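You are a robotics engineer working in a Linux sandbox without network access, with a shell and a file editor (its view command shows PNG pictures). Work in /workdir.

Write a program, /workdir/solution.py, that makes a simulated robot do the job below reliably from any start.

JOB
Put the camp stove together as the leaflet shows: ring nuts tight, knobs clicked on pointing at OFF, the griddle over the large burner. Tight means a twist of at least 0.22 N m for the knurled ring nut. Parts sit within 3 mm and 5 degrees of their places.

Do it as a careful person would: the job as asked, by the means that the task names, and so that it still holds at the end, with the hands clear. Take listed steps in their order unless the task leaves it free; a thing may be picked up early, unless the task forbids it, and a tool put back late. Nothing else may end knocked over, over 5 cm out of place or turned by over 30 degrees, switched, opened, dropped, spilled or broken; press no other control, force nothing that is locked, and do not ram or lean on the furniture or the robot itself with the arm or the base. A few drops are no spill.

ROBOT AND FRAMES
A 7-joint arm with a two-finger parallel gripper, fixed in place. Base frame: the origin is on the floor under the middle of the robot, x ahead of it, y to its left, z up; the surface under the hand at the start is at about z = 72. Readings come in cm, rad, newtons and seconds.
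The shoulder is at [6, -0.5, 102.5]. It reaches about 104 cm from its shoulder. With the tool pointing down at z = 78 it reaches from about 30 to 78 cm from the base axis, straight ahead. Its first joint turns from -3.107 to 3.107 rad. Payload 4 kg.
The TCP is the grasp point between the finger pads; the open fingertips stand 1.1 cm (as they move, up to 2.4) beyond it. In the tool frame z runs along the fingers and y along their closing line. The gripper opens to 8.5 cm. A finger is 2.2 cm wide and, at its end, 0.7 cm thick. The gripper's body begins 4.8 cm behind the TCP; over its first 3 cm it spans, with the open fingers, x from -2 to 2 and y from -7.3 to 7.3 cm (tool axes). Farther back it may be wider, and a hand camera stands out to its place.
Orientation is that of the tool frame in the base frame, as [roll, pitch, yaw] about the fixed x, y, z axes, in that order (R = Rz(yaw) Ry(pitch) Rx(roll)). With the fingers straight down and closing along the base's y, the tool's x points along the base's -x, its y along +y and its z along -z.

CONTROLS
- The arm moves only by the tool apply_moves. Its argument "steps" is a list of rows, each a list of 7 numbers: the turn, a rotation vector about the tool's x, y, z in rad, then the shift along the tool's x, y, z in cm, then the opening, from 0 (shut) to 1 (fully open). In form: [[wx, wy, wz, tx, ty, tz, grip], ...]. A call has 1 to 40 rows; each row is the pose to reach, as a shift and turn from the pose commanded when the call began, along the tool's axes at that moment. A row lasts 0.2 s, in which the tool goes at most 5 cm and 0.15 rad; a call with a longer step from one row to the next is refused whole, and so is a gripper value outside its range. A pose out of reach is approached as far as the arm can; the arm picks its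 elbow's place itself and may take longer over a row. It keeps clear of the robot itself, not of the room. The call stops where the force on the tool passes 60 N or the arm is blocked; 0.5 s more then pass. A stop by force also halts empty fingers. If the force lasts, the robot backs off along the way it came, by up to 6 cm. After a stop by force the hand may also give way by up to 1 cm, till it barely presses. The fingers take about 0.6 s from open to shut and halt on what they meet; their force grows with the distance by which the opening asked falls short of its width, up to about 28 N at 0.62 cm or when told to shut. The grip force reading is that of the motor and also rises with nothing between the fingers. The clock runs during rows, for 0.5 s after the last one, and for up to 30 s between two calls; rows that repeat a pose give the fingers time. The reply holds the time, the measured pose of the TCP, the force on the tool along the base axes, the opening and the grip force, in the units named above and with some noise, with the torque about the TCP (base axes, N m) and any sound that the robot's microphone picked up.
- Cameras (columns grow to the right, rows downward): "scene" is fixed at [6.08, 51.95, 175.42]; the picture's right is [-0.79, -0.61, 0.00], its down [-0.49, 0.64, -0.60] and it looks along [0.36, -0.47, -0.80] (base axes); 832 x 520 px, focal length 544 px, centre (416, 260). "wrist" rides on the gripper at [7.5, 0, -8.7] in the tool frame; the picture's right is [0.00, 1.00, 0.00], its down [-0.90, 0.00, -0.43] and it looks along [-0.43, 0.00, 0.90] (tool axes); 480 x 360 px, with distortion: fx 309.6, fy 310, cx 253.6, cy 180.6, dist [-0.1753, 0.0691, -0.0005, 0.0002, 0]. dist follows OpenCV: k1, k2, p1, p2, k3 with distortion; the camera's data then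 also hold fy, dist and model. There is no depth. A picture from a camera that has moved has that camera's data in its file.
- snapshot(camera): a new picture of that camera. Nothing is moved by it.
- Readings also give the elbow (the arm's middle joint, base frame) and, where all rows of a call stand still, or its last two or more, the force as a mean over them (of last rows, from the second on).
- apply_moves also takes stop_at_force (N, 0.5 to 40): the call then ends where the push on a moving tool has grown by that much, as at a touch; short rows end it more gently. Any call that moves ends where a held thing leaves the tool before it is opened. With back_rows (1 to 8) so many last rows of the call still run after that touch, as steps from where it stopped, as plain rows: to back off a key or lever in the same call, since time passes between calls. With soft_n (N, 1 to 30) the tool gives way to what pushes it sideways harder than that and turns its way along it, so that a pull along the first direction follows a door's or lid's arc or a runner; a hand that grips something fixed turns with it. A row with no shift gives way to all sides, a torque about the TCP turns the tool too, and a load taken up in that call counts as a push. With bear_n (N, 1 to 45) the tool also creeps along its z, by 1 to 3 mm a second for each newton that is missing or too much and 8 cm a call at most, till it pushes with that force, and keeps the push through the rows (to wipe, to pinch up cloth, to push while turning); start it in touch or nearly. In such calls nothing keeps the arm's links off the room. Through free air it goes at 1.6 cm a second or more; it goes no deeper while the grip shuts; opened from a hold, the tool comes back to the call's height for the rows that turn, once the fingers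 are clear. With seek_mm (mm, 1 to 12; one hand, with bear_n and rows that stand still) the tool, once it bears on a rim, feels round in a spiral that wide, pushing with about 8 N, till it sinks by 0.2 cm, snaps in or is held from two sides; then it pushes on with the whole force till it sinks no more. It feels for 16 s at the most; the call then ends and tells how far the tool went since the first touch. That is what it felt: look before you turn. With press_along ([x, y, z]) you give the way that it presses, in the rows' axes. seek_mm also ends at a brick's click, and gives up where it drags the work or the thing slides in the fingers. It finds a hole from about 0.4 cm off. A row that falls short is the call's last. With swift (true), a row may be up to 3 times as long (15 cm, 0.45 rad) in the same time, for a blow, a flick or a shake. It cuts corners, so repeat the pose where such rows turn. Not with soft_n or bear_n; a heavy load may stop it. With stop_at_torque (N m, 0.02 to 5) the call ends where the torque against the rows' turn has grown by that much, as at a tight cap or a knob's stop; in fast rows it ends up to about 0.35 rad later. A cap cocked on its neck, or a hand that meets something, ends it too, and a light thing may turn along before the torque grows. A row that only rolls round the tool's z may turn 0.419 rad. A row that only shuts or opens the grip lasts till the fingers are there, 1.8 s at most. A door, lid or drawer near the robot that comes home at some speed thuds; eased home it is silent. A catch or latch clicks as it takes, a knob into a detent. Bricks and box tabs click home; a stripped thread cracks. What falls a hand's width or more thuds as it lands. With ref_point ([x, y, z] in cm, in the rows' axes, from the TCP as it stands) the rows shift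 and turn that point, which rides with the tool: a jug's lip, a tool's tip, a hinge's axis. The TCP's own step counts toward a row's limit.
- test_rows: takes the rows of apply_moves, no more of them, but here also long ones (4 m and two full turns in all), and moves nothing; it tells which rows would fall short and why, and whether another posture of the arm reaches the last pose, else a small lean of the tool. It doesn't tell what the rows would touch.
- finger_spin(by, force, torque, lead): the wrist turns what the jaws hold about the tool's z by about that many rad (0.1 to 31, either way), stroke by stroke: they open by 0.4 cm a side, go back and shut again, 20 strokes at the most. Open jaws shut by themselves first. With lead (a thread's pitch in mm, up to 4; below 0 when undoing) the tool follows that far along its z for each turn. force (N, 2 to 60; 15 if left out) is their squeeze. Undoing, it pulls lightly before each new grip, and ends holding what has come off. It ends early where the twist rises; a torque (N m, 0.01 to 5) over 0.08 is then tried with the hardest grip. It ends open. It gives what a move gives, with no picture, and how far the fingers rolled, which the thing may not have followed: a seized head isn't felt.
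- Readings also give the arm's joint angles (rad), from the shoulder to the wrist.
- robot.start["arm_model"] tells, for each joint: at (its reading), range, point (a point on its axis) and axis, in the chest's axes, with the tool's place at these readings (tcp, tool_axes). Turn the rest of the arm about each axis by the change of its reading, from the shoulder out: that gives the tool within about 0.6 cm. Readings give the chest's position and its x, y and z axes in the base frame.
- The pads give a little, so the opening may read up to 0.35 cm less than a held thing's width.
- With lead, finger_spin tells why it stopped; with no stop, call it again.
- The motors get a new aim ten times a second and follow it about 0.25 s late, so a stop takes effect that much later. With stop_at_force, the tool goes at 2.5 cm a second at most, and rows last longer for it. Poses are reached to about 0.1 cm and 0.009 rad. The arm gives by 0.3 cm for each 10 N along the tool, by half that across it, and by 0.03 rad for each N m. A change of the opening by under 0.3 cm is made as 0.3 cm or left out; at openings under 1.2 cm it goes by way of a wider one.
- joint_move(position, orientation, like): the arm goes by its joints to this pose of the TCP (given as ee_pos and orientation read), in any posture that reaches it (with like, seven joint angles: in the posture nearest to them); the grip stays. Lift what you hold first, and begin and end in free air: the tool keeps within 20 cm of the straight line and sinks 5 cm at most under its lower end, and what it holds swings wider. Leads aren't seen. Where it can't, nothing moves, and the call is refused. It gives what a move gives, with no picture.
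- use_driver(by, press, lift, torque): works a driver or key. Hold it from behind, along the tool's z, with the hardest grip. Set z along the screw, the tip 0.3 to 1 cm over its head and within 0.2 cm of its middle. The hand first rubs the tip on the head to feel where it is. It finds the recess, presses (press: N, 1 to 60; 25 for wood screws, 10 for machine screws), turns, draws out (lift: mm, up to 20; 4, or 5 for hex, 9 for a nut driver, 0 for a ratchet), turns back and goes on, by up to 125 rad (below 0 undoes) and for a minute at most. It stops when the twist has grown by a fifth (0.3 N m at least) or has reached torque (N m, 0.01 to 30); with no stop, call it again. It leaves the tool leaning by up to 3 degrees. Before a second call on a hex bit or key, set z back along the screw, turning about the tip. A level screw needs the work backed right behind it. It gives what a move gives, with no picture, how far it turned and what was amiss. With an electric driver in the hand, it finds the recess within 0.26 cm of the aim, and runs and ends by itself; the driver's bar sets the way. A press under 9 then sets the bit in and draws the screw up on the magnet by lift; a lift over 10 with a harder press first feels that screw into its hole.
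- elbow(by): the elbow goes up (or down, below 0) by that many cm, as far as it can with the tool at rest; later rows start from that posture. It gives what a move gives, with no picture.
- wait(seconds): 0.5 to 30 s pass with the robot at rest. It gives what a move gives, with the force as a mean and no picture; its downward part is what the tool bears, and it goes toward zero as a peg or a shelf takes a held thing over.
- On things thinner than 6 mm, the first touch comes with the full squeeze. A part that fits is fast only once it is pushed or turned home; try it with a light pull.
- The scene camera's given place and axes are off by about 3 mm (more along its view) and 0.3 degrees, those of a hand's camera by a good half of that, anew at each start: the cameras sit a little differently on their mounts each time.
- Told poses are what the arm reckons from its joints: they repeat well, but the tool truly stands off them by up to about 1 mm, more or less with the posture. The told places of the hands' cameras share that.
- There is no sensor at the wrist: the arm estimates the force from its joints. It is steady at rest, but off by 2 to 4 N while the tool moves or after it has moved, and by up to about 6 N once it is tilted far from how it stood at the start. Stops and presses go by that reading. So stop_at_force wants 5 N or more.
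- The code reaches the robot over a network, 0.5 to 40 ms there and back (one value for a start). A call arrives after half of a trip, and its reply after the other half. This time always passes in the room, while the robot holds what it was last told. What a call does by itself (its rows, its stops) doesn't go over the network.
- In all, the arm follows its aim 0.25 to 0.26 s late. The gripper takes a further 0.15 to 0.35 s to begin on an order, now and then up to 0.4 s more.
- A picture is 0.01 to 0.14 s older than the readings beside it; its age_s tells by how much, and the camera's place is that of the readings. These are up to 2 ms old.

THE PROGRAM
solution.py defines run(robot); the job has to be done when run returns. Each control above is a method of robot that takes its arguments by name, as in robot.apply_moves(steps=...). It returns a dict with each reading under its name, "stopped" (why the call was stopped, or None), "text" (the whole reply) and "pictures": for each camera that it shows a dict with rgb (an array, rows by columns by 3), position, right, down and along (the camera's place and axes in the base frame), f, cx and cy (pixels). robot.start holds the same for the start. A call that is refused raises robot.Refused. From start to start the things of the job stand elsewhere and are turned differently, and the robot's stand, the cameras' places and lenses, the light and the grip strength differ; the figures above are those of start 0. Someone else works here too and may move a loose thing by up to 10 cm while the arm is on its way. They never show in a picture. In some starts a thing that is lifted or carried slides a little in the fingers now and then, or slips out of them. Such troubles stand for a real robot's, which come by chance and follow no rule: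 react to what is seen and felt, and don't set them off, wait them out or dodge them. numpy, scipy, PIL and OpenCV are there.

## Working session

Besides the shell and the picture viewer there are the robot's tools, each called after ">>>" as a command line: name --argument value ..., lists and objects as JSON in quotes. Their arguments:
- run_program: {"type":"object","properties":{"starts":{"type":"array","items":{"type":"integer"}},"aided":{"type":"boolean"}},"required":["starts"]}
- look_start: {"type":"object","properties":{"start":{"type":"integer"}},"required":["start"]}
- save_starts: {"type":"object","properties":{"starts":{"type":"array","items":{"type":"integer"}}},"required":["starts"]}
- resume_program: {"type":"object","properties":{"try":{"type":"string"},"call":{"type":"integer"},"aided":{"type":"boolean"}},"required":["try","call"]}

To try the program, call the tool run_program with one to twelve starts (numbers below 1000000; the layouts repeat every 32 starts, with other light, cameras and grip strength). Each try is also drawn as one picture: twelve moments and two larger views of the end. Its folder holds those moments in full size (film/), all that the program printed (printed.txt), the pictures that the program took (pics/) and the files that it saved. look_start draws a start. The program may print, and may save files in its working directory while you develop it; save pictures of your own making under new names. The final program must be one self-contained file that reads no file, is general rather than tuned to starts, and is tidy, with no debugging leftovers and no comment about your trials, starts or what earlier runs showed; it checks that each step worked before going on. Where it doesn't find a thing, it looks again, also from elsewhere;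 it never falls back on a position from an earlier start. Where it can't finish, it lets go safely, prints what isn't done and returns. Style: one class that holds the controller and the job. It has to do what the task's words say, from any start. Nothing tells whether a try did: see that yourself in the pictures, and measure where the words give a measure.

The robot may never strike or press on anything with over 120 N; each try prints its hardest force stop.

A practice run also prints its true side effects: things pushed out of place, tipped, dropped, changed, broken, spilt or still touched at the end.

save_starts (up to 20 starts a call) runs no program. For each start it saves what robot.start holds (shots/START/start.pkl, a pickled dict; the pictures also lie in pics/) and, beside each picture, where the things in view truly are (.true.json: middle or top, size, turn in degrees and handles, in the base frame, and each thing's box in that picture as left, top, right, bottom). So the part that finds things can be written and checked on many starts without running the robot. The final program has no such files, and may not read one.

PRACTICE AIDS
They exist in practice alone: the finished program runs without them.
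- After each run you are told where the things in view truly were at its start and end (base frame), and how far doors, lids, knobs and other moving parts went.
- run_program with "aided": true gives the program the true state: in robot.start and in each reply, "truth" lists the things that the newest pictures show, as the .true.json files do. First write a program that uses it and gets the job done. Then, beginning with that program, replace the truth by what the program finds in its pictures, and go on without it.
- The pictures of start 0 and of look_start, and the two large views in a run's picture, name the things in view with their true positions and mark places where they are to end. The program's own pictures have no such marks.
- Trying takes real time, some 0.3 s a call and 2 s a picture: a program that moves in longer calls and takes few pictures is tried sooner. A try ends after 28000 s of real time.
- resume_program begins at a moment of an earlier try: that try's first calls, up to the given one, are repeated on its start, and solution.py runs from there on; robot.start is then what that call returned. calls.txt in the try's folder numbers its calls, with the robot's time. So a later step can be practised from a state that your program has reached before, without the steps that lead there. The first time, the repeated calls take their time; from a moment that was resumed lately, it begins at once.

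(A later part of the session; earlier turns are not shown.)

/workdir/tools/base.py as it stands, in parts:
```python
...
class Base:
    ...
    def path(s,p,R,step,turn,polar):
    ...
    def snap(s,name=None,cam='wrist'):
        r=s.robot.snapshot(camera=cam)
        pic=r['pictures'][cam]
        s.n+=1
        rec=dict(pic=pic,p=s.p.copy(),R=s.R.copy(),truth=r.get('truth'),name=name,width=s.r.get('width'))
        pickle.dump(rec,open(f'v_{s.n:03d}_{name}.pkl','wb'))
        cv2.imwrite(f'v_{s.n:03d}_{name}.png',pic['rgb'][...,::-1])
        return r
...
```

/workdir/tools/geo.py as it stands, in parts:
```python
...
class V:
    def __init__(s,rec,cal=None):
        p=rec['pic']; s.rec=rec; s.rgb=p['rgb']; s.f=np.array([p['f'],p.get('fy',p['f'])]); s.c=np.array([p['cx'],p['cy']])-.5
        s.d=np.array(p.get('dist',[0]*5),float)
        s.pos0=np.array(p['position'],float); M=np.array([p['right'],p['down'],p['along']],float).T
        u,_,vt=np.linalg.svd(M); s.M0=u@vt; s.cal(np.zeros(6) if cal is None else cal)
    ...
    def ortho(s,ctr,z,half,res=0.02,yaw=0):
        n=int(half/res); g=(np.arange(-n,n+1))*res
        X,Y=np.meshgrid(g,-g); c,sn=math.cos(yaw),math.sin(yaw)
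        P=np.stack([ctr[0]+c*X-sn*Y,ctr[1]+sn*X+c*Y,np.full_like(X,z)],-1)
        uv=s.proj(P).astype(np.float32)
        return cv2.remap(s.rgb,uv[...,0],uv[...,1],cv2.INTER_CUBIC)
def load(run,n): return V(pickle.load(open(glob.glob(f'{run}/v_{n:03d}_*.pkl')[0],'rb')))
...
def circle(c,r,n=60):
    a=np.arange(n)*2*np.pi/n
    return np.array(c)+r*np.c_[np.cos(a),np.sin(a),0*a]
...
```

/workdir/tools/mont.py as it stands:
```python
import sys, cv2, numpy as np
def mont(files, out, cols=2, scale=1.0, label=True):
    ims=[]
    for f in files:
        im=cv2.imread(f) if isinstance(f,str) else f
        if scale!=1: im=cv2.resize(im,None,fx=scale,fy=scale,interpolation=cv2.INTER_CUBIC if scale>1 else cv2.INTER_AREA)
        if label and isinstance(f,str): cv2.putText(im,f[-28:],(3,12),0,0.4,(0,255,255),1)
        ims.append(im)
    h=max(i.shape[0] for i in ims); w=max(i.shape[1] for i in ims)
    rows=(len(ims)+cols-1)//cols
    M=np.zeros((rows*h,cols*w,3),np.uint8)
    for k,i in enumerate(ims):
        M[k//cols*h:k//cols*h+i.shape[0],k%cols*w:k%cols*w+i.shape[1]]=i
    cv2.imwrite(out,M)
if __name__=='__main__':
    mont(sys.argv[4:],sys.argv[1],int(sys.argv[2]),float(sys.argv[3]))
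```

View /workdir/tmp/a.png

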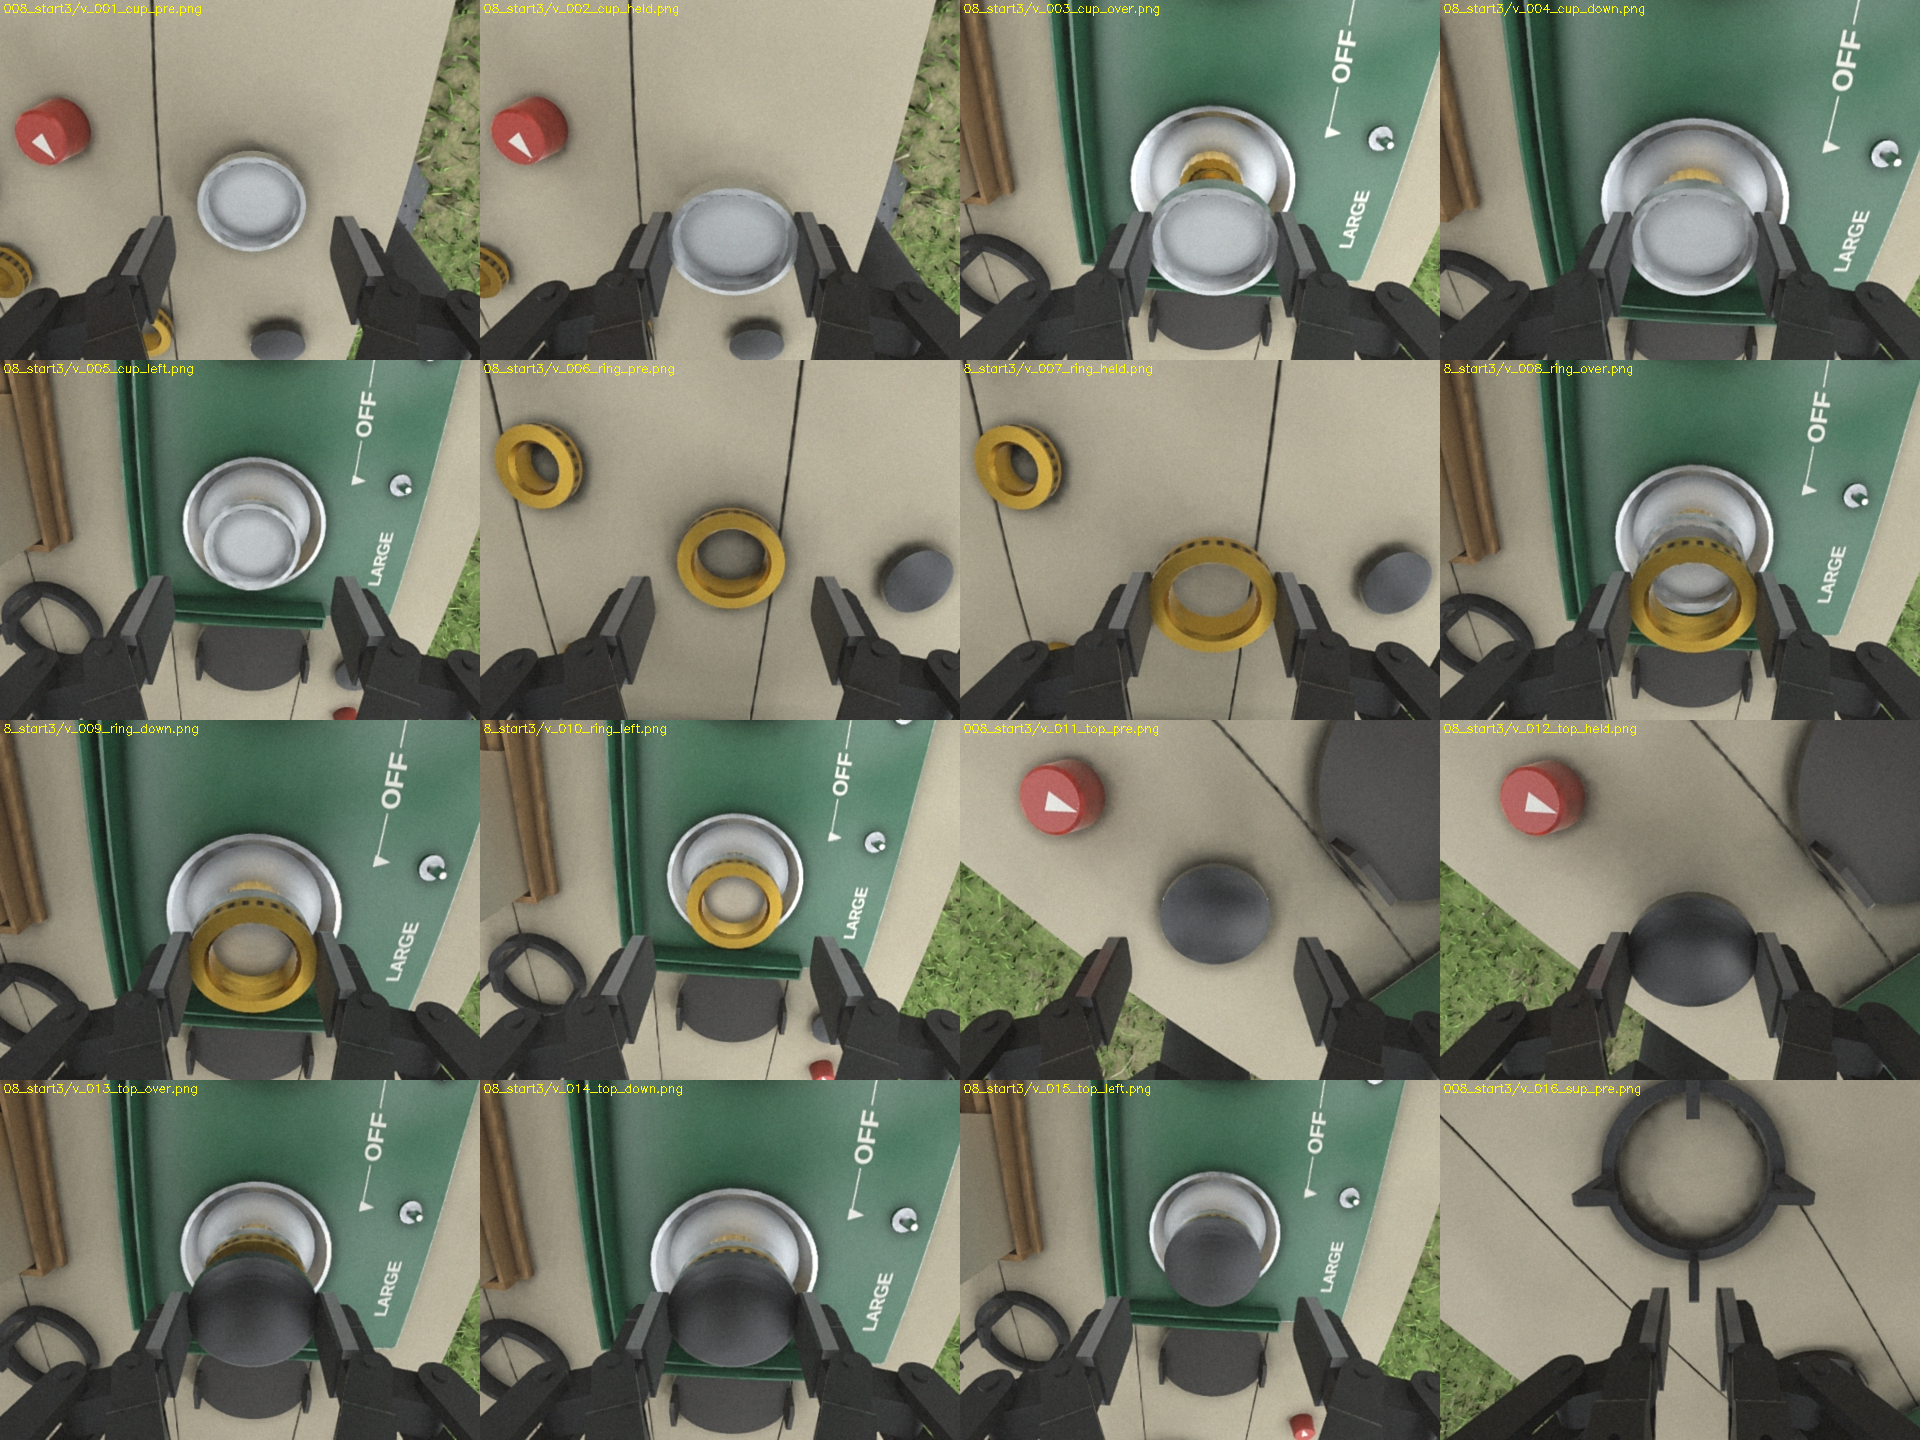

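```bash
cd /workdir && python3 tools/mont.py tmp/a.png 4 1 runs/008_start3/v_01[7-9]_*.png runs/008_start3/v_02[0-4]_*.png runs/008_start3/v_02[7-9]_*.png runs/008_start3/v_03[0-3]_*.png; python3 tools/mont.py tmp/b.png 4 1 runs/008_start3/v_03[4-9]_*.png runs/008_start3/v_04*.png
```

```text
(no output)
```

View /workdir/tmp/a.png

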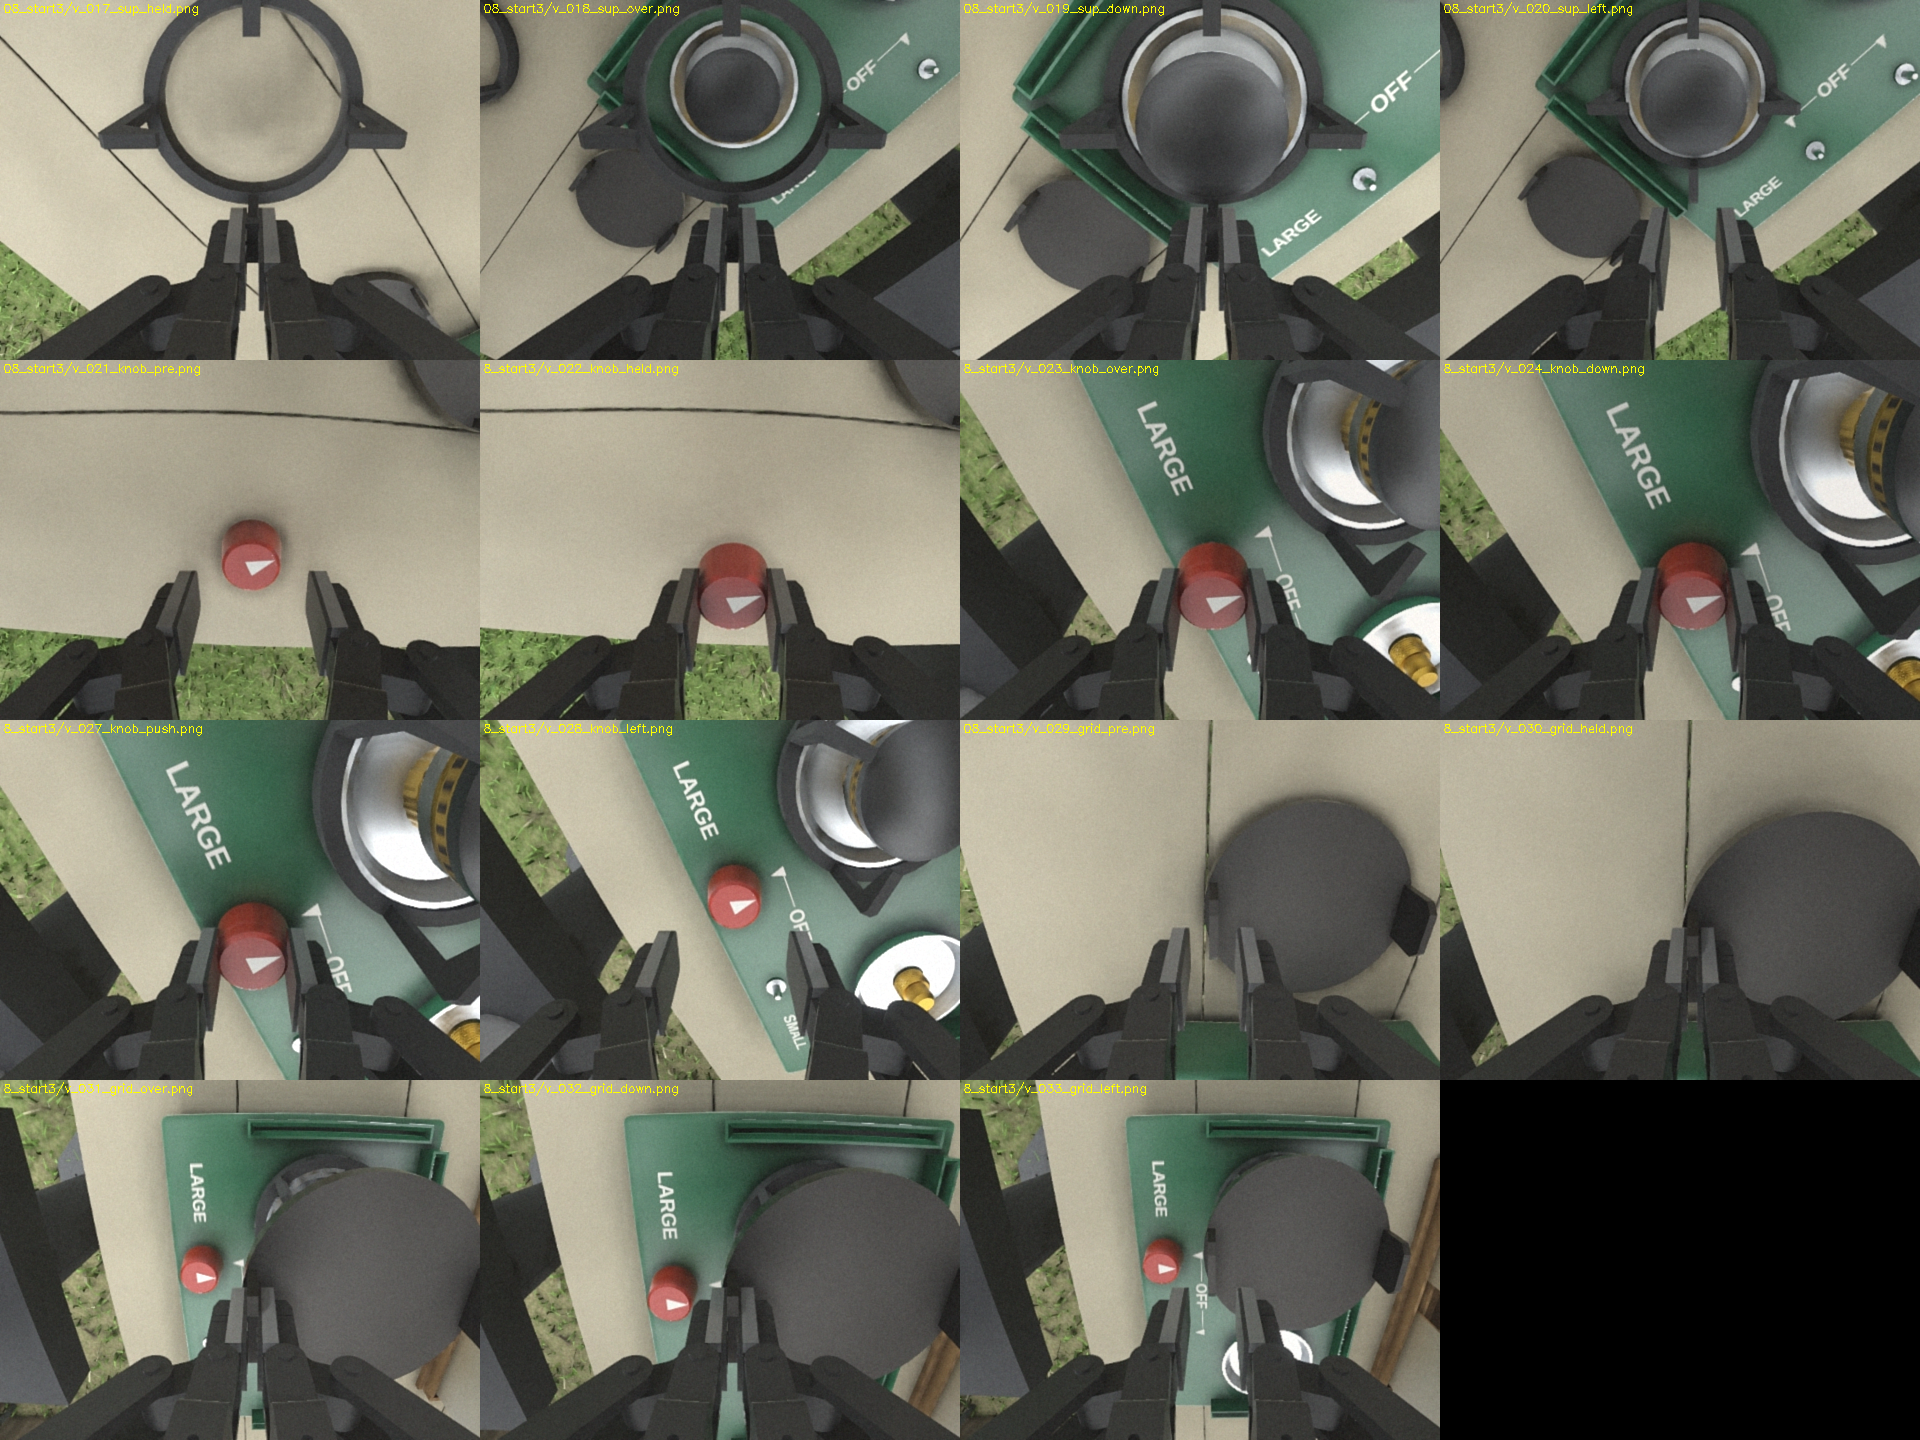

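View /workdir/tmp/b.png

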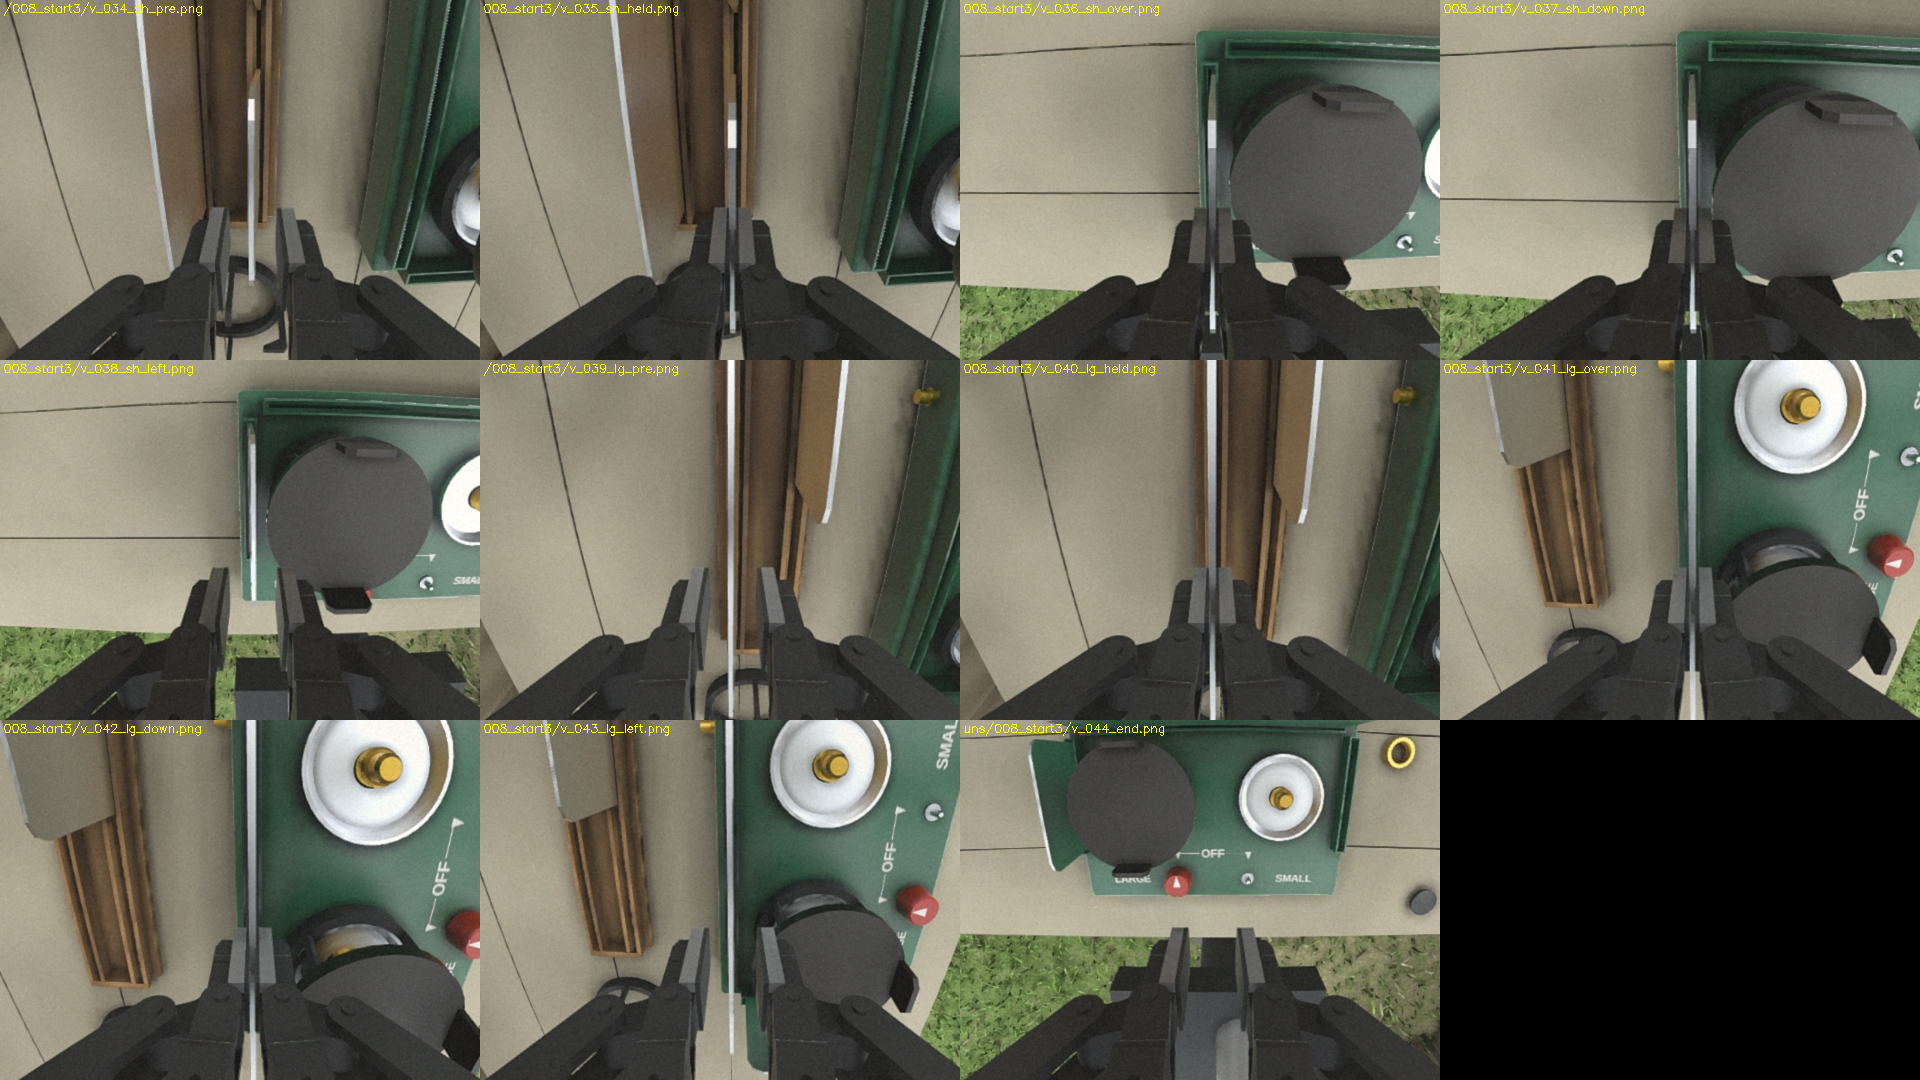

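```bash
cd /workdir && python3 tools/mont.py tmp/a.png 3 0.8 shots/{0,1,2,4,5,6,7,9,12}/pics/000_scene.png; cat shots/3/pics/000_scene.true.json | head -c 1500; cat tools/mont.py
```

```text
{"time_s": 0.0, "things": [{"name": "camp stove body", "centre": [44.6, 5.0, 75.9], "size": [30.0, 21.2, 7.9], "yaw": -90.0, "tilt": 0, "foot_top_z": [72.0, 79.9], "box": [258, 161, 418, 317]}, {"name": "drip bowl", "centre": [60.0, -18.3, 72.7], "size": [8.8, 8.8, 1.4], "yaw": -74.0, "tilt": 0, "foot_top_z": [72.0, 73.4], "box": [446, 270, 494, 311]}, {"name": "large burner cup", "centre": [33.8, -38.1, 73.2], "size": [5.2, 5.2, 2.5], "yaw": 125.0, "tilt": 0, "foot_top_z": [72.0, 74.5], "box": [383, 431, 417, 466]}, {"name": "large flame ring", "centre": [41.4, -26.4, 72.7], "size": [5.2, 5.2, 1.5], "yaw": -92.0, "tilt": 0, "foot_top_z": [72.0, 73.5], "box": [389, 355, 420, 385]}, {"name": "large burner top", "centre": [32.8, 30.7, 72.6], "size": [5.4, 5.4, 1.3], "yaw": 122.0, "tilt": 0, "foot_top_z": [72.0, 73.3], "box": [223, 172, 249, 192]}, {"name": "pan support", "centre": [65.7, 27.1, 75.3], "size": [10.4, 10.4, 6.6], "yaw": 131.0, "tilt": 0, "foot_top_z": [72.0, 78.6], "box": [356, 105, 403, 157]}, {"name": "drip bowl", "centre": [60.6, -33.9, 72.7], "size": [8.8, 8.8, 1.4], "yaw": 9.0, "tilt": 0, "foot_top_z": [72.0, 73.4], "box": [497, 330, 549, 376]}, {"name": "small burner cup", "centre": [51.1, -38.0, 73.2], "size": [3.8, 3.8, 2.5], "yaw": 167.0, "tilt": 0, "foot_top_z": [72.0, 74.5], "box": [480, 383, 504, 408]}, {"name": "small flame ring", "centre": [50.6, -30.7, 72.7], "size": [3.8, 3.8, 1.5], "yaw": 149.0, "tilt": 0, "foot_top_z": [72.0, 73.5], "box": [453, import sys, cv2, numpy as np
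def mont(files, out, cols=2, scale=1.0, label=True):
    ims=[]
    for f in files:
        im=cv2.imread(f) if isinstance(f,str) else f
        if scale!=1: im=cv2.resize(im,None,fx=scale,fy=scale,interpolation=cv2.INTER_CUBIC if scale>1 else cv2.INTER_AREA)
        if label and isinstance(f,str): cv2.putText(im,f[-28:],(3,12),0,0.4,(0,255,255),1)
        ims.append(im)
    h=max(i.shape[0] for i in ims); w=max(i.shape[1] for i in ims)
    rows=(len(ims)+cols-1)//cols
    M=np.zeros((rows*h,cols*w,3),np.uint8)
    for k,i in enumerate(ims):
        M[k//cols*h:k//cols*h+i.shape[0],k%cols*w:k%cols*w+i.shape[1]]=i
    cv2.imwrite(out,M)
if __name__=='__main__':
    mont(sys.argv[4:],sys.argv[1],int(sys.argv[2]),float(sys.argv[3]))
```

View /workdir/tmp/a.png

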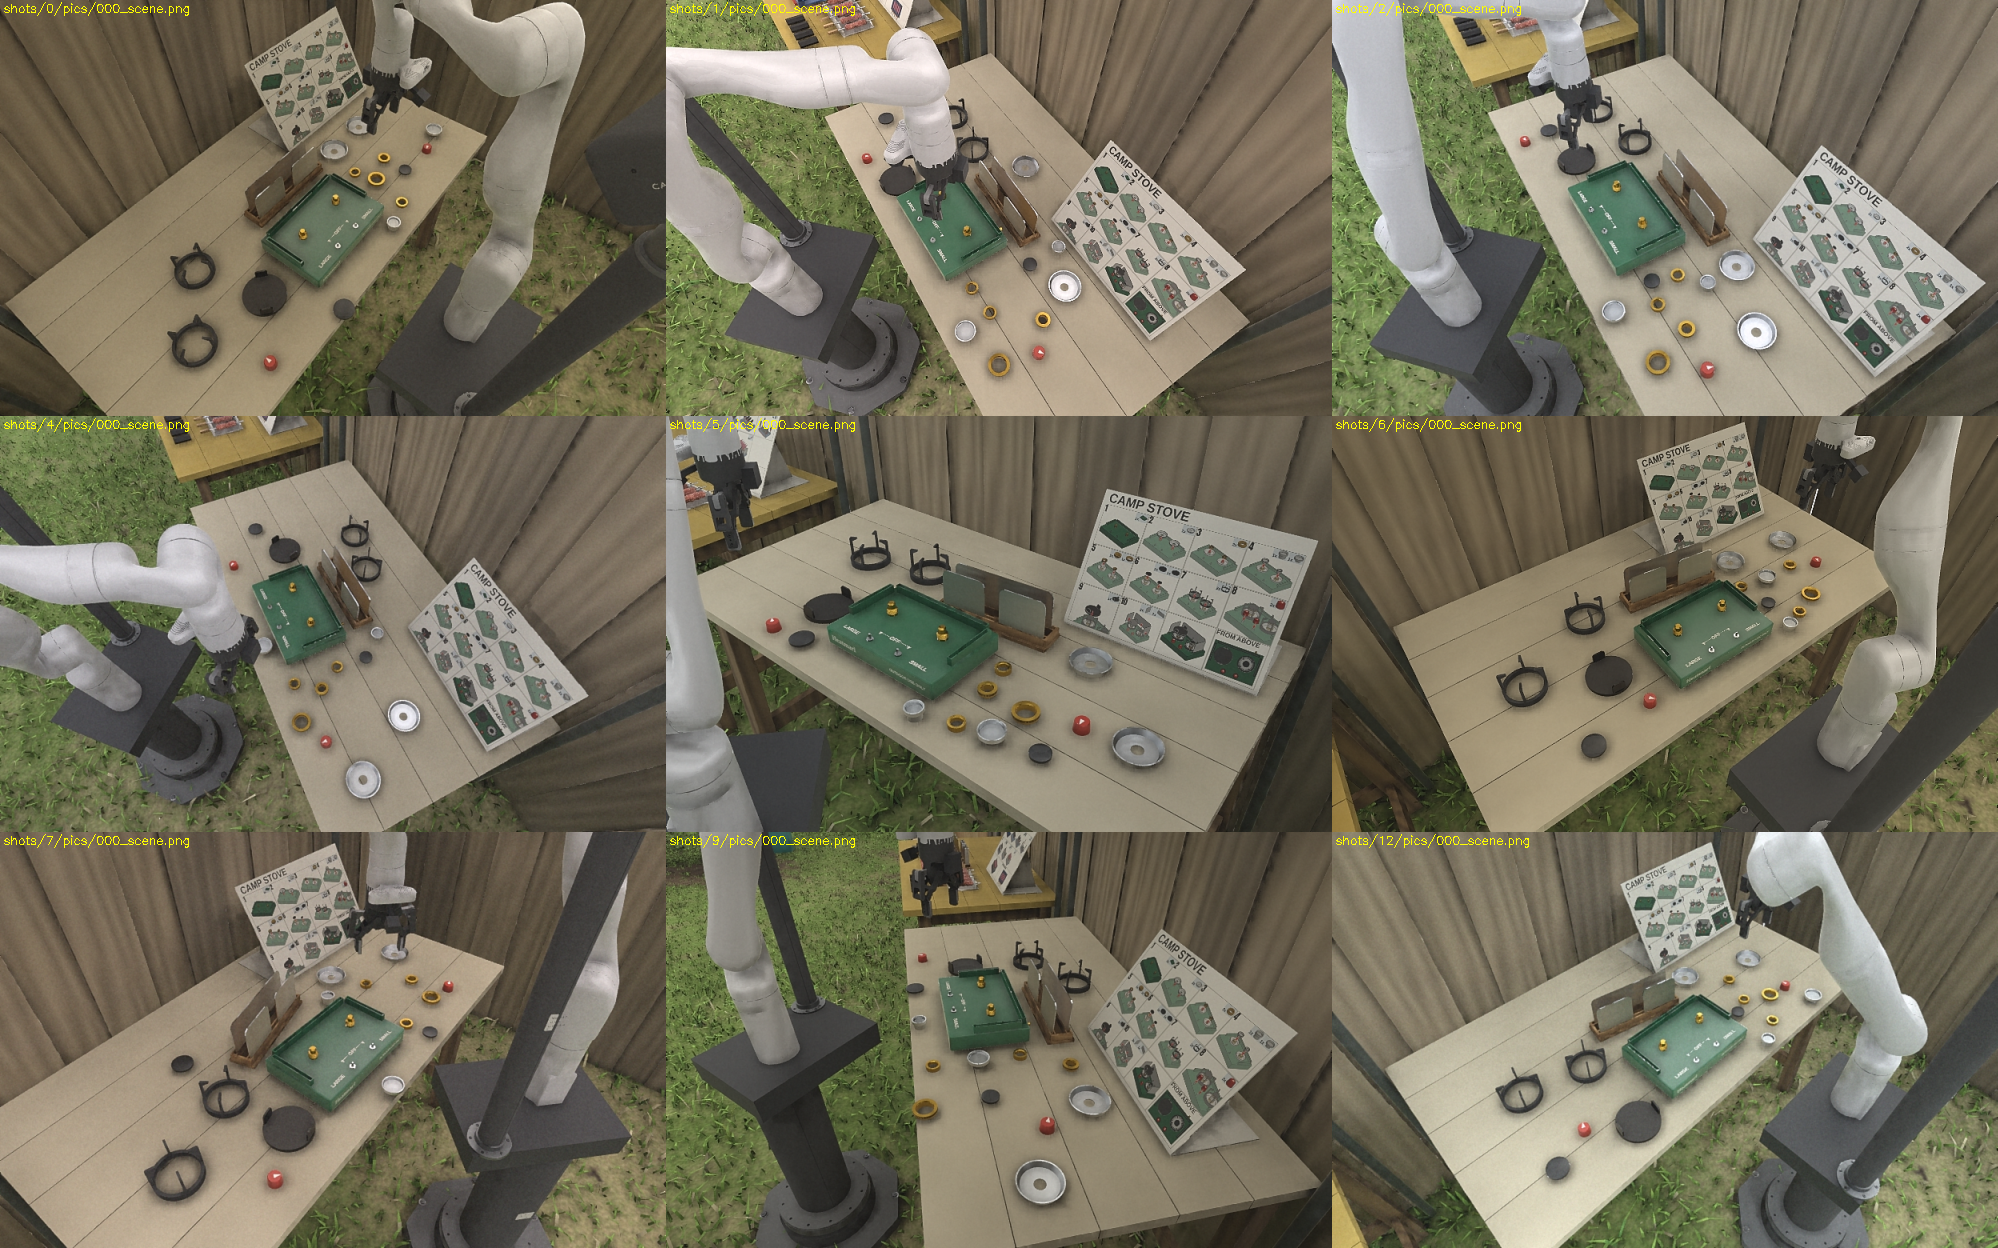

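```bash
cd /workdir && cat > tools/lay.py <<'E'
import sys; sys.path.insert(0,'tools')
from geo import *
from mont import mont
import json
ims=[]
for s in range(int(sys.argv[1]),int(sys.argv[2])):
    st=pickle.load(open(f'shots/{s}/start.pkl','rb'))
    v=V(dict(pic=st['pictures']['scene']))
    res=.4
    im=np.ascontiguousarray(v.ortho((35,0),72,95,res,-np.pi/2)[...,::-1])
    n=im.shape[0]//2
    def px(x,y): return (int(n-y/res),int(n-(x-35)/res))
    for r in (25,78): cv2.circle(im,px(6,0),int(r/res),(0,255,255),1)
    T=json.load(open(f'shots/{s}/pics/000_scene.true.json'))['things']
    for t in T: cv2.circle(im,px(*t['centre'][:2]),2,(255,0,255),-1)
    cv2.circle(im,px(*st['ee_pos'][:2]),4,(255,255,0),-1)
    cv2.circle(im,px(*st['pictures']['scene']['position'][:2]),6,(0,0,255),-1)
    cv2.putText(im,f"{s} z{st['ee_pos'][2]:.0f} cam z{st['pictures']['scene']['position'][2]:.0f}",(3,14),0,.5,(0,255,255),1)
    ims.append(im)
mont(ims,'tmp/a.png',4)
E
python3 tools/lay.py 0 16; cp tmp/a.png tmp/b.png; python3 tools/lay.py 16 32
```

```text
(no output)
```

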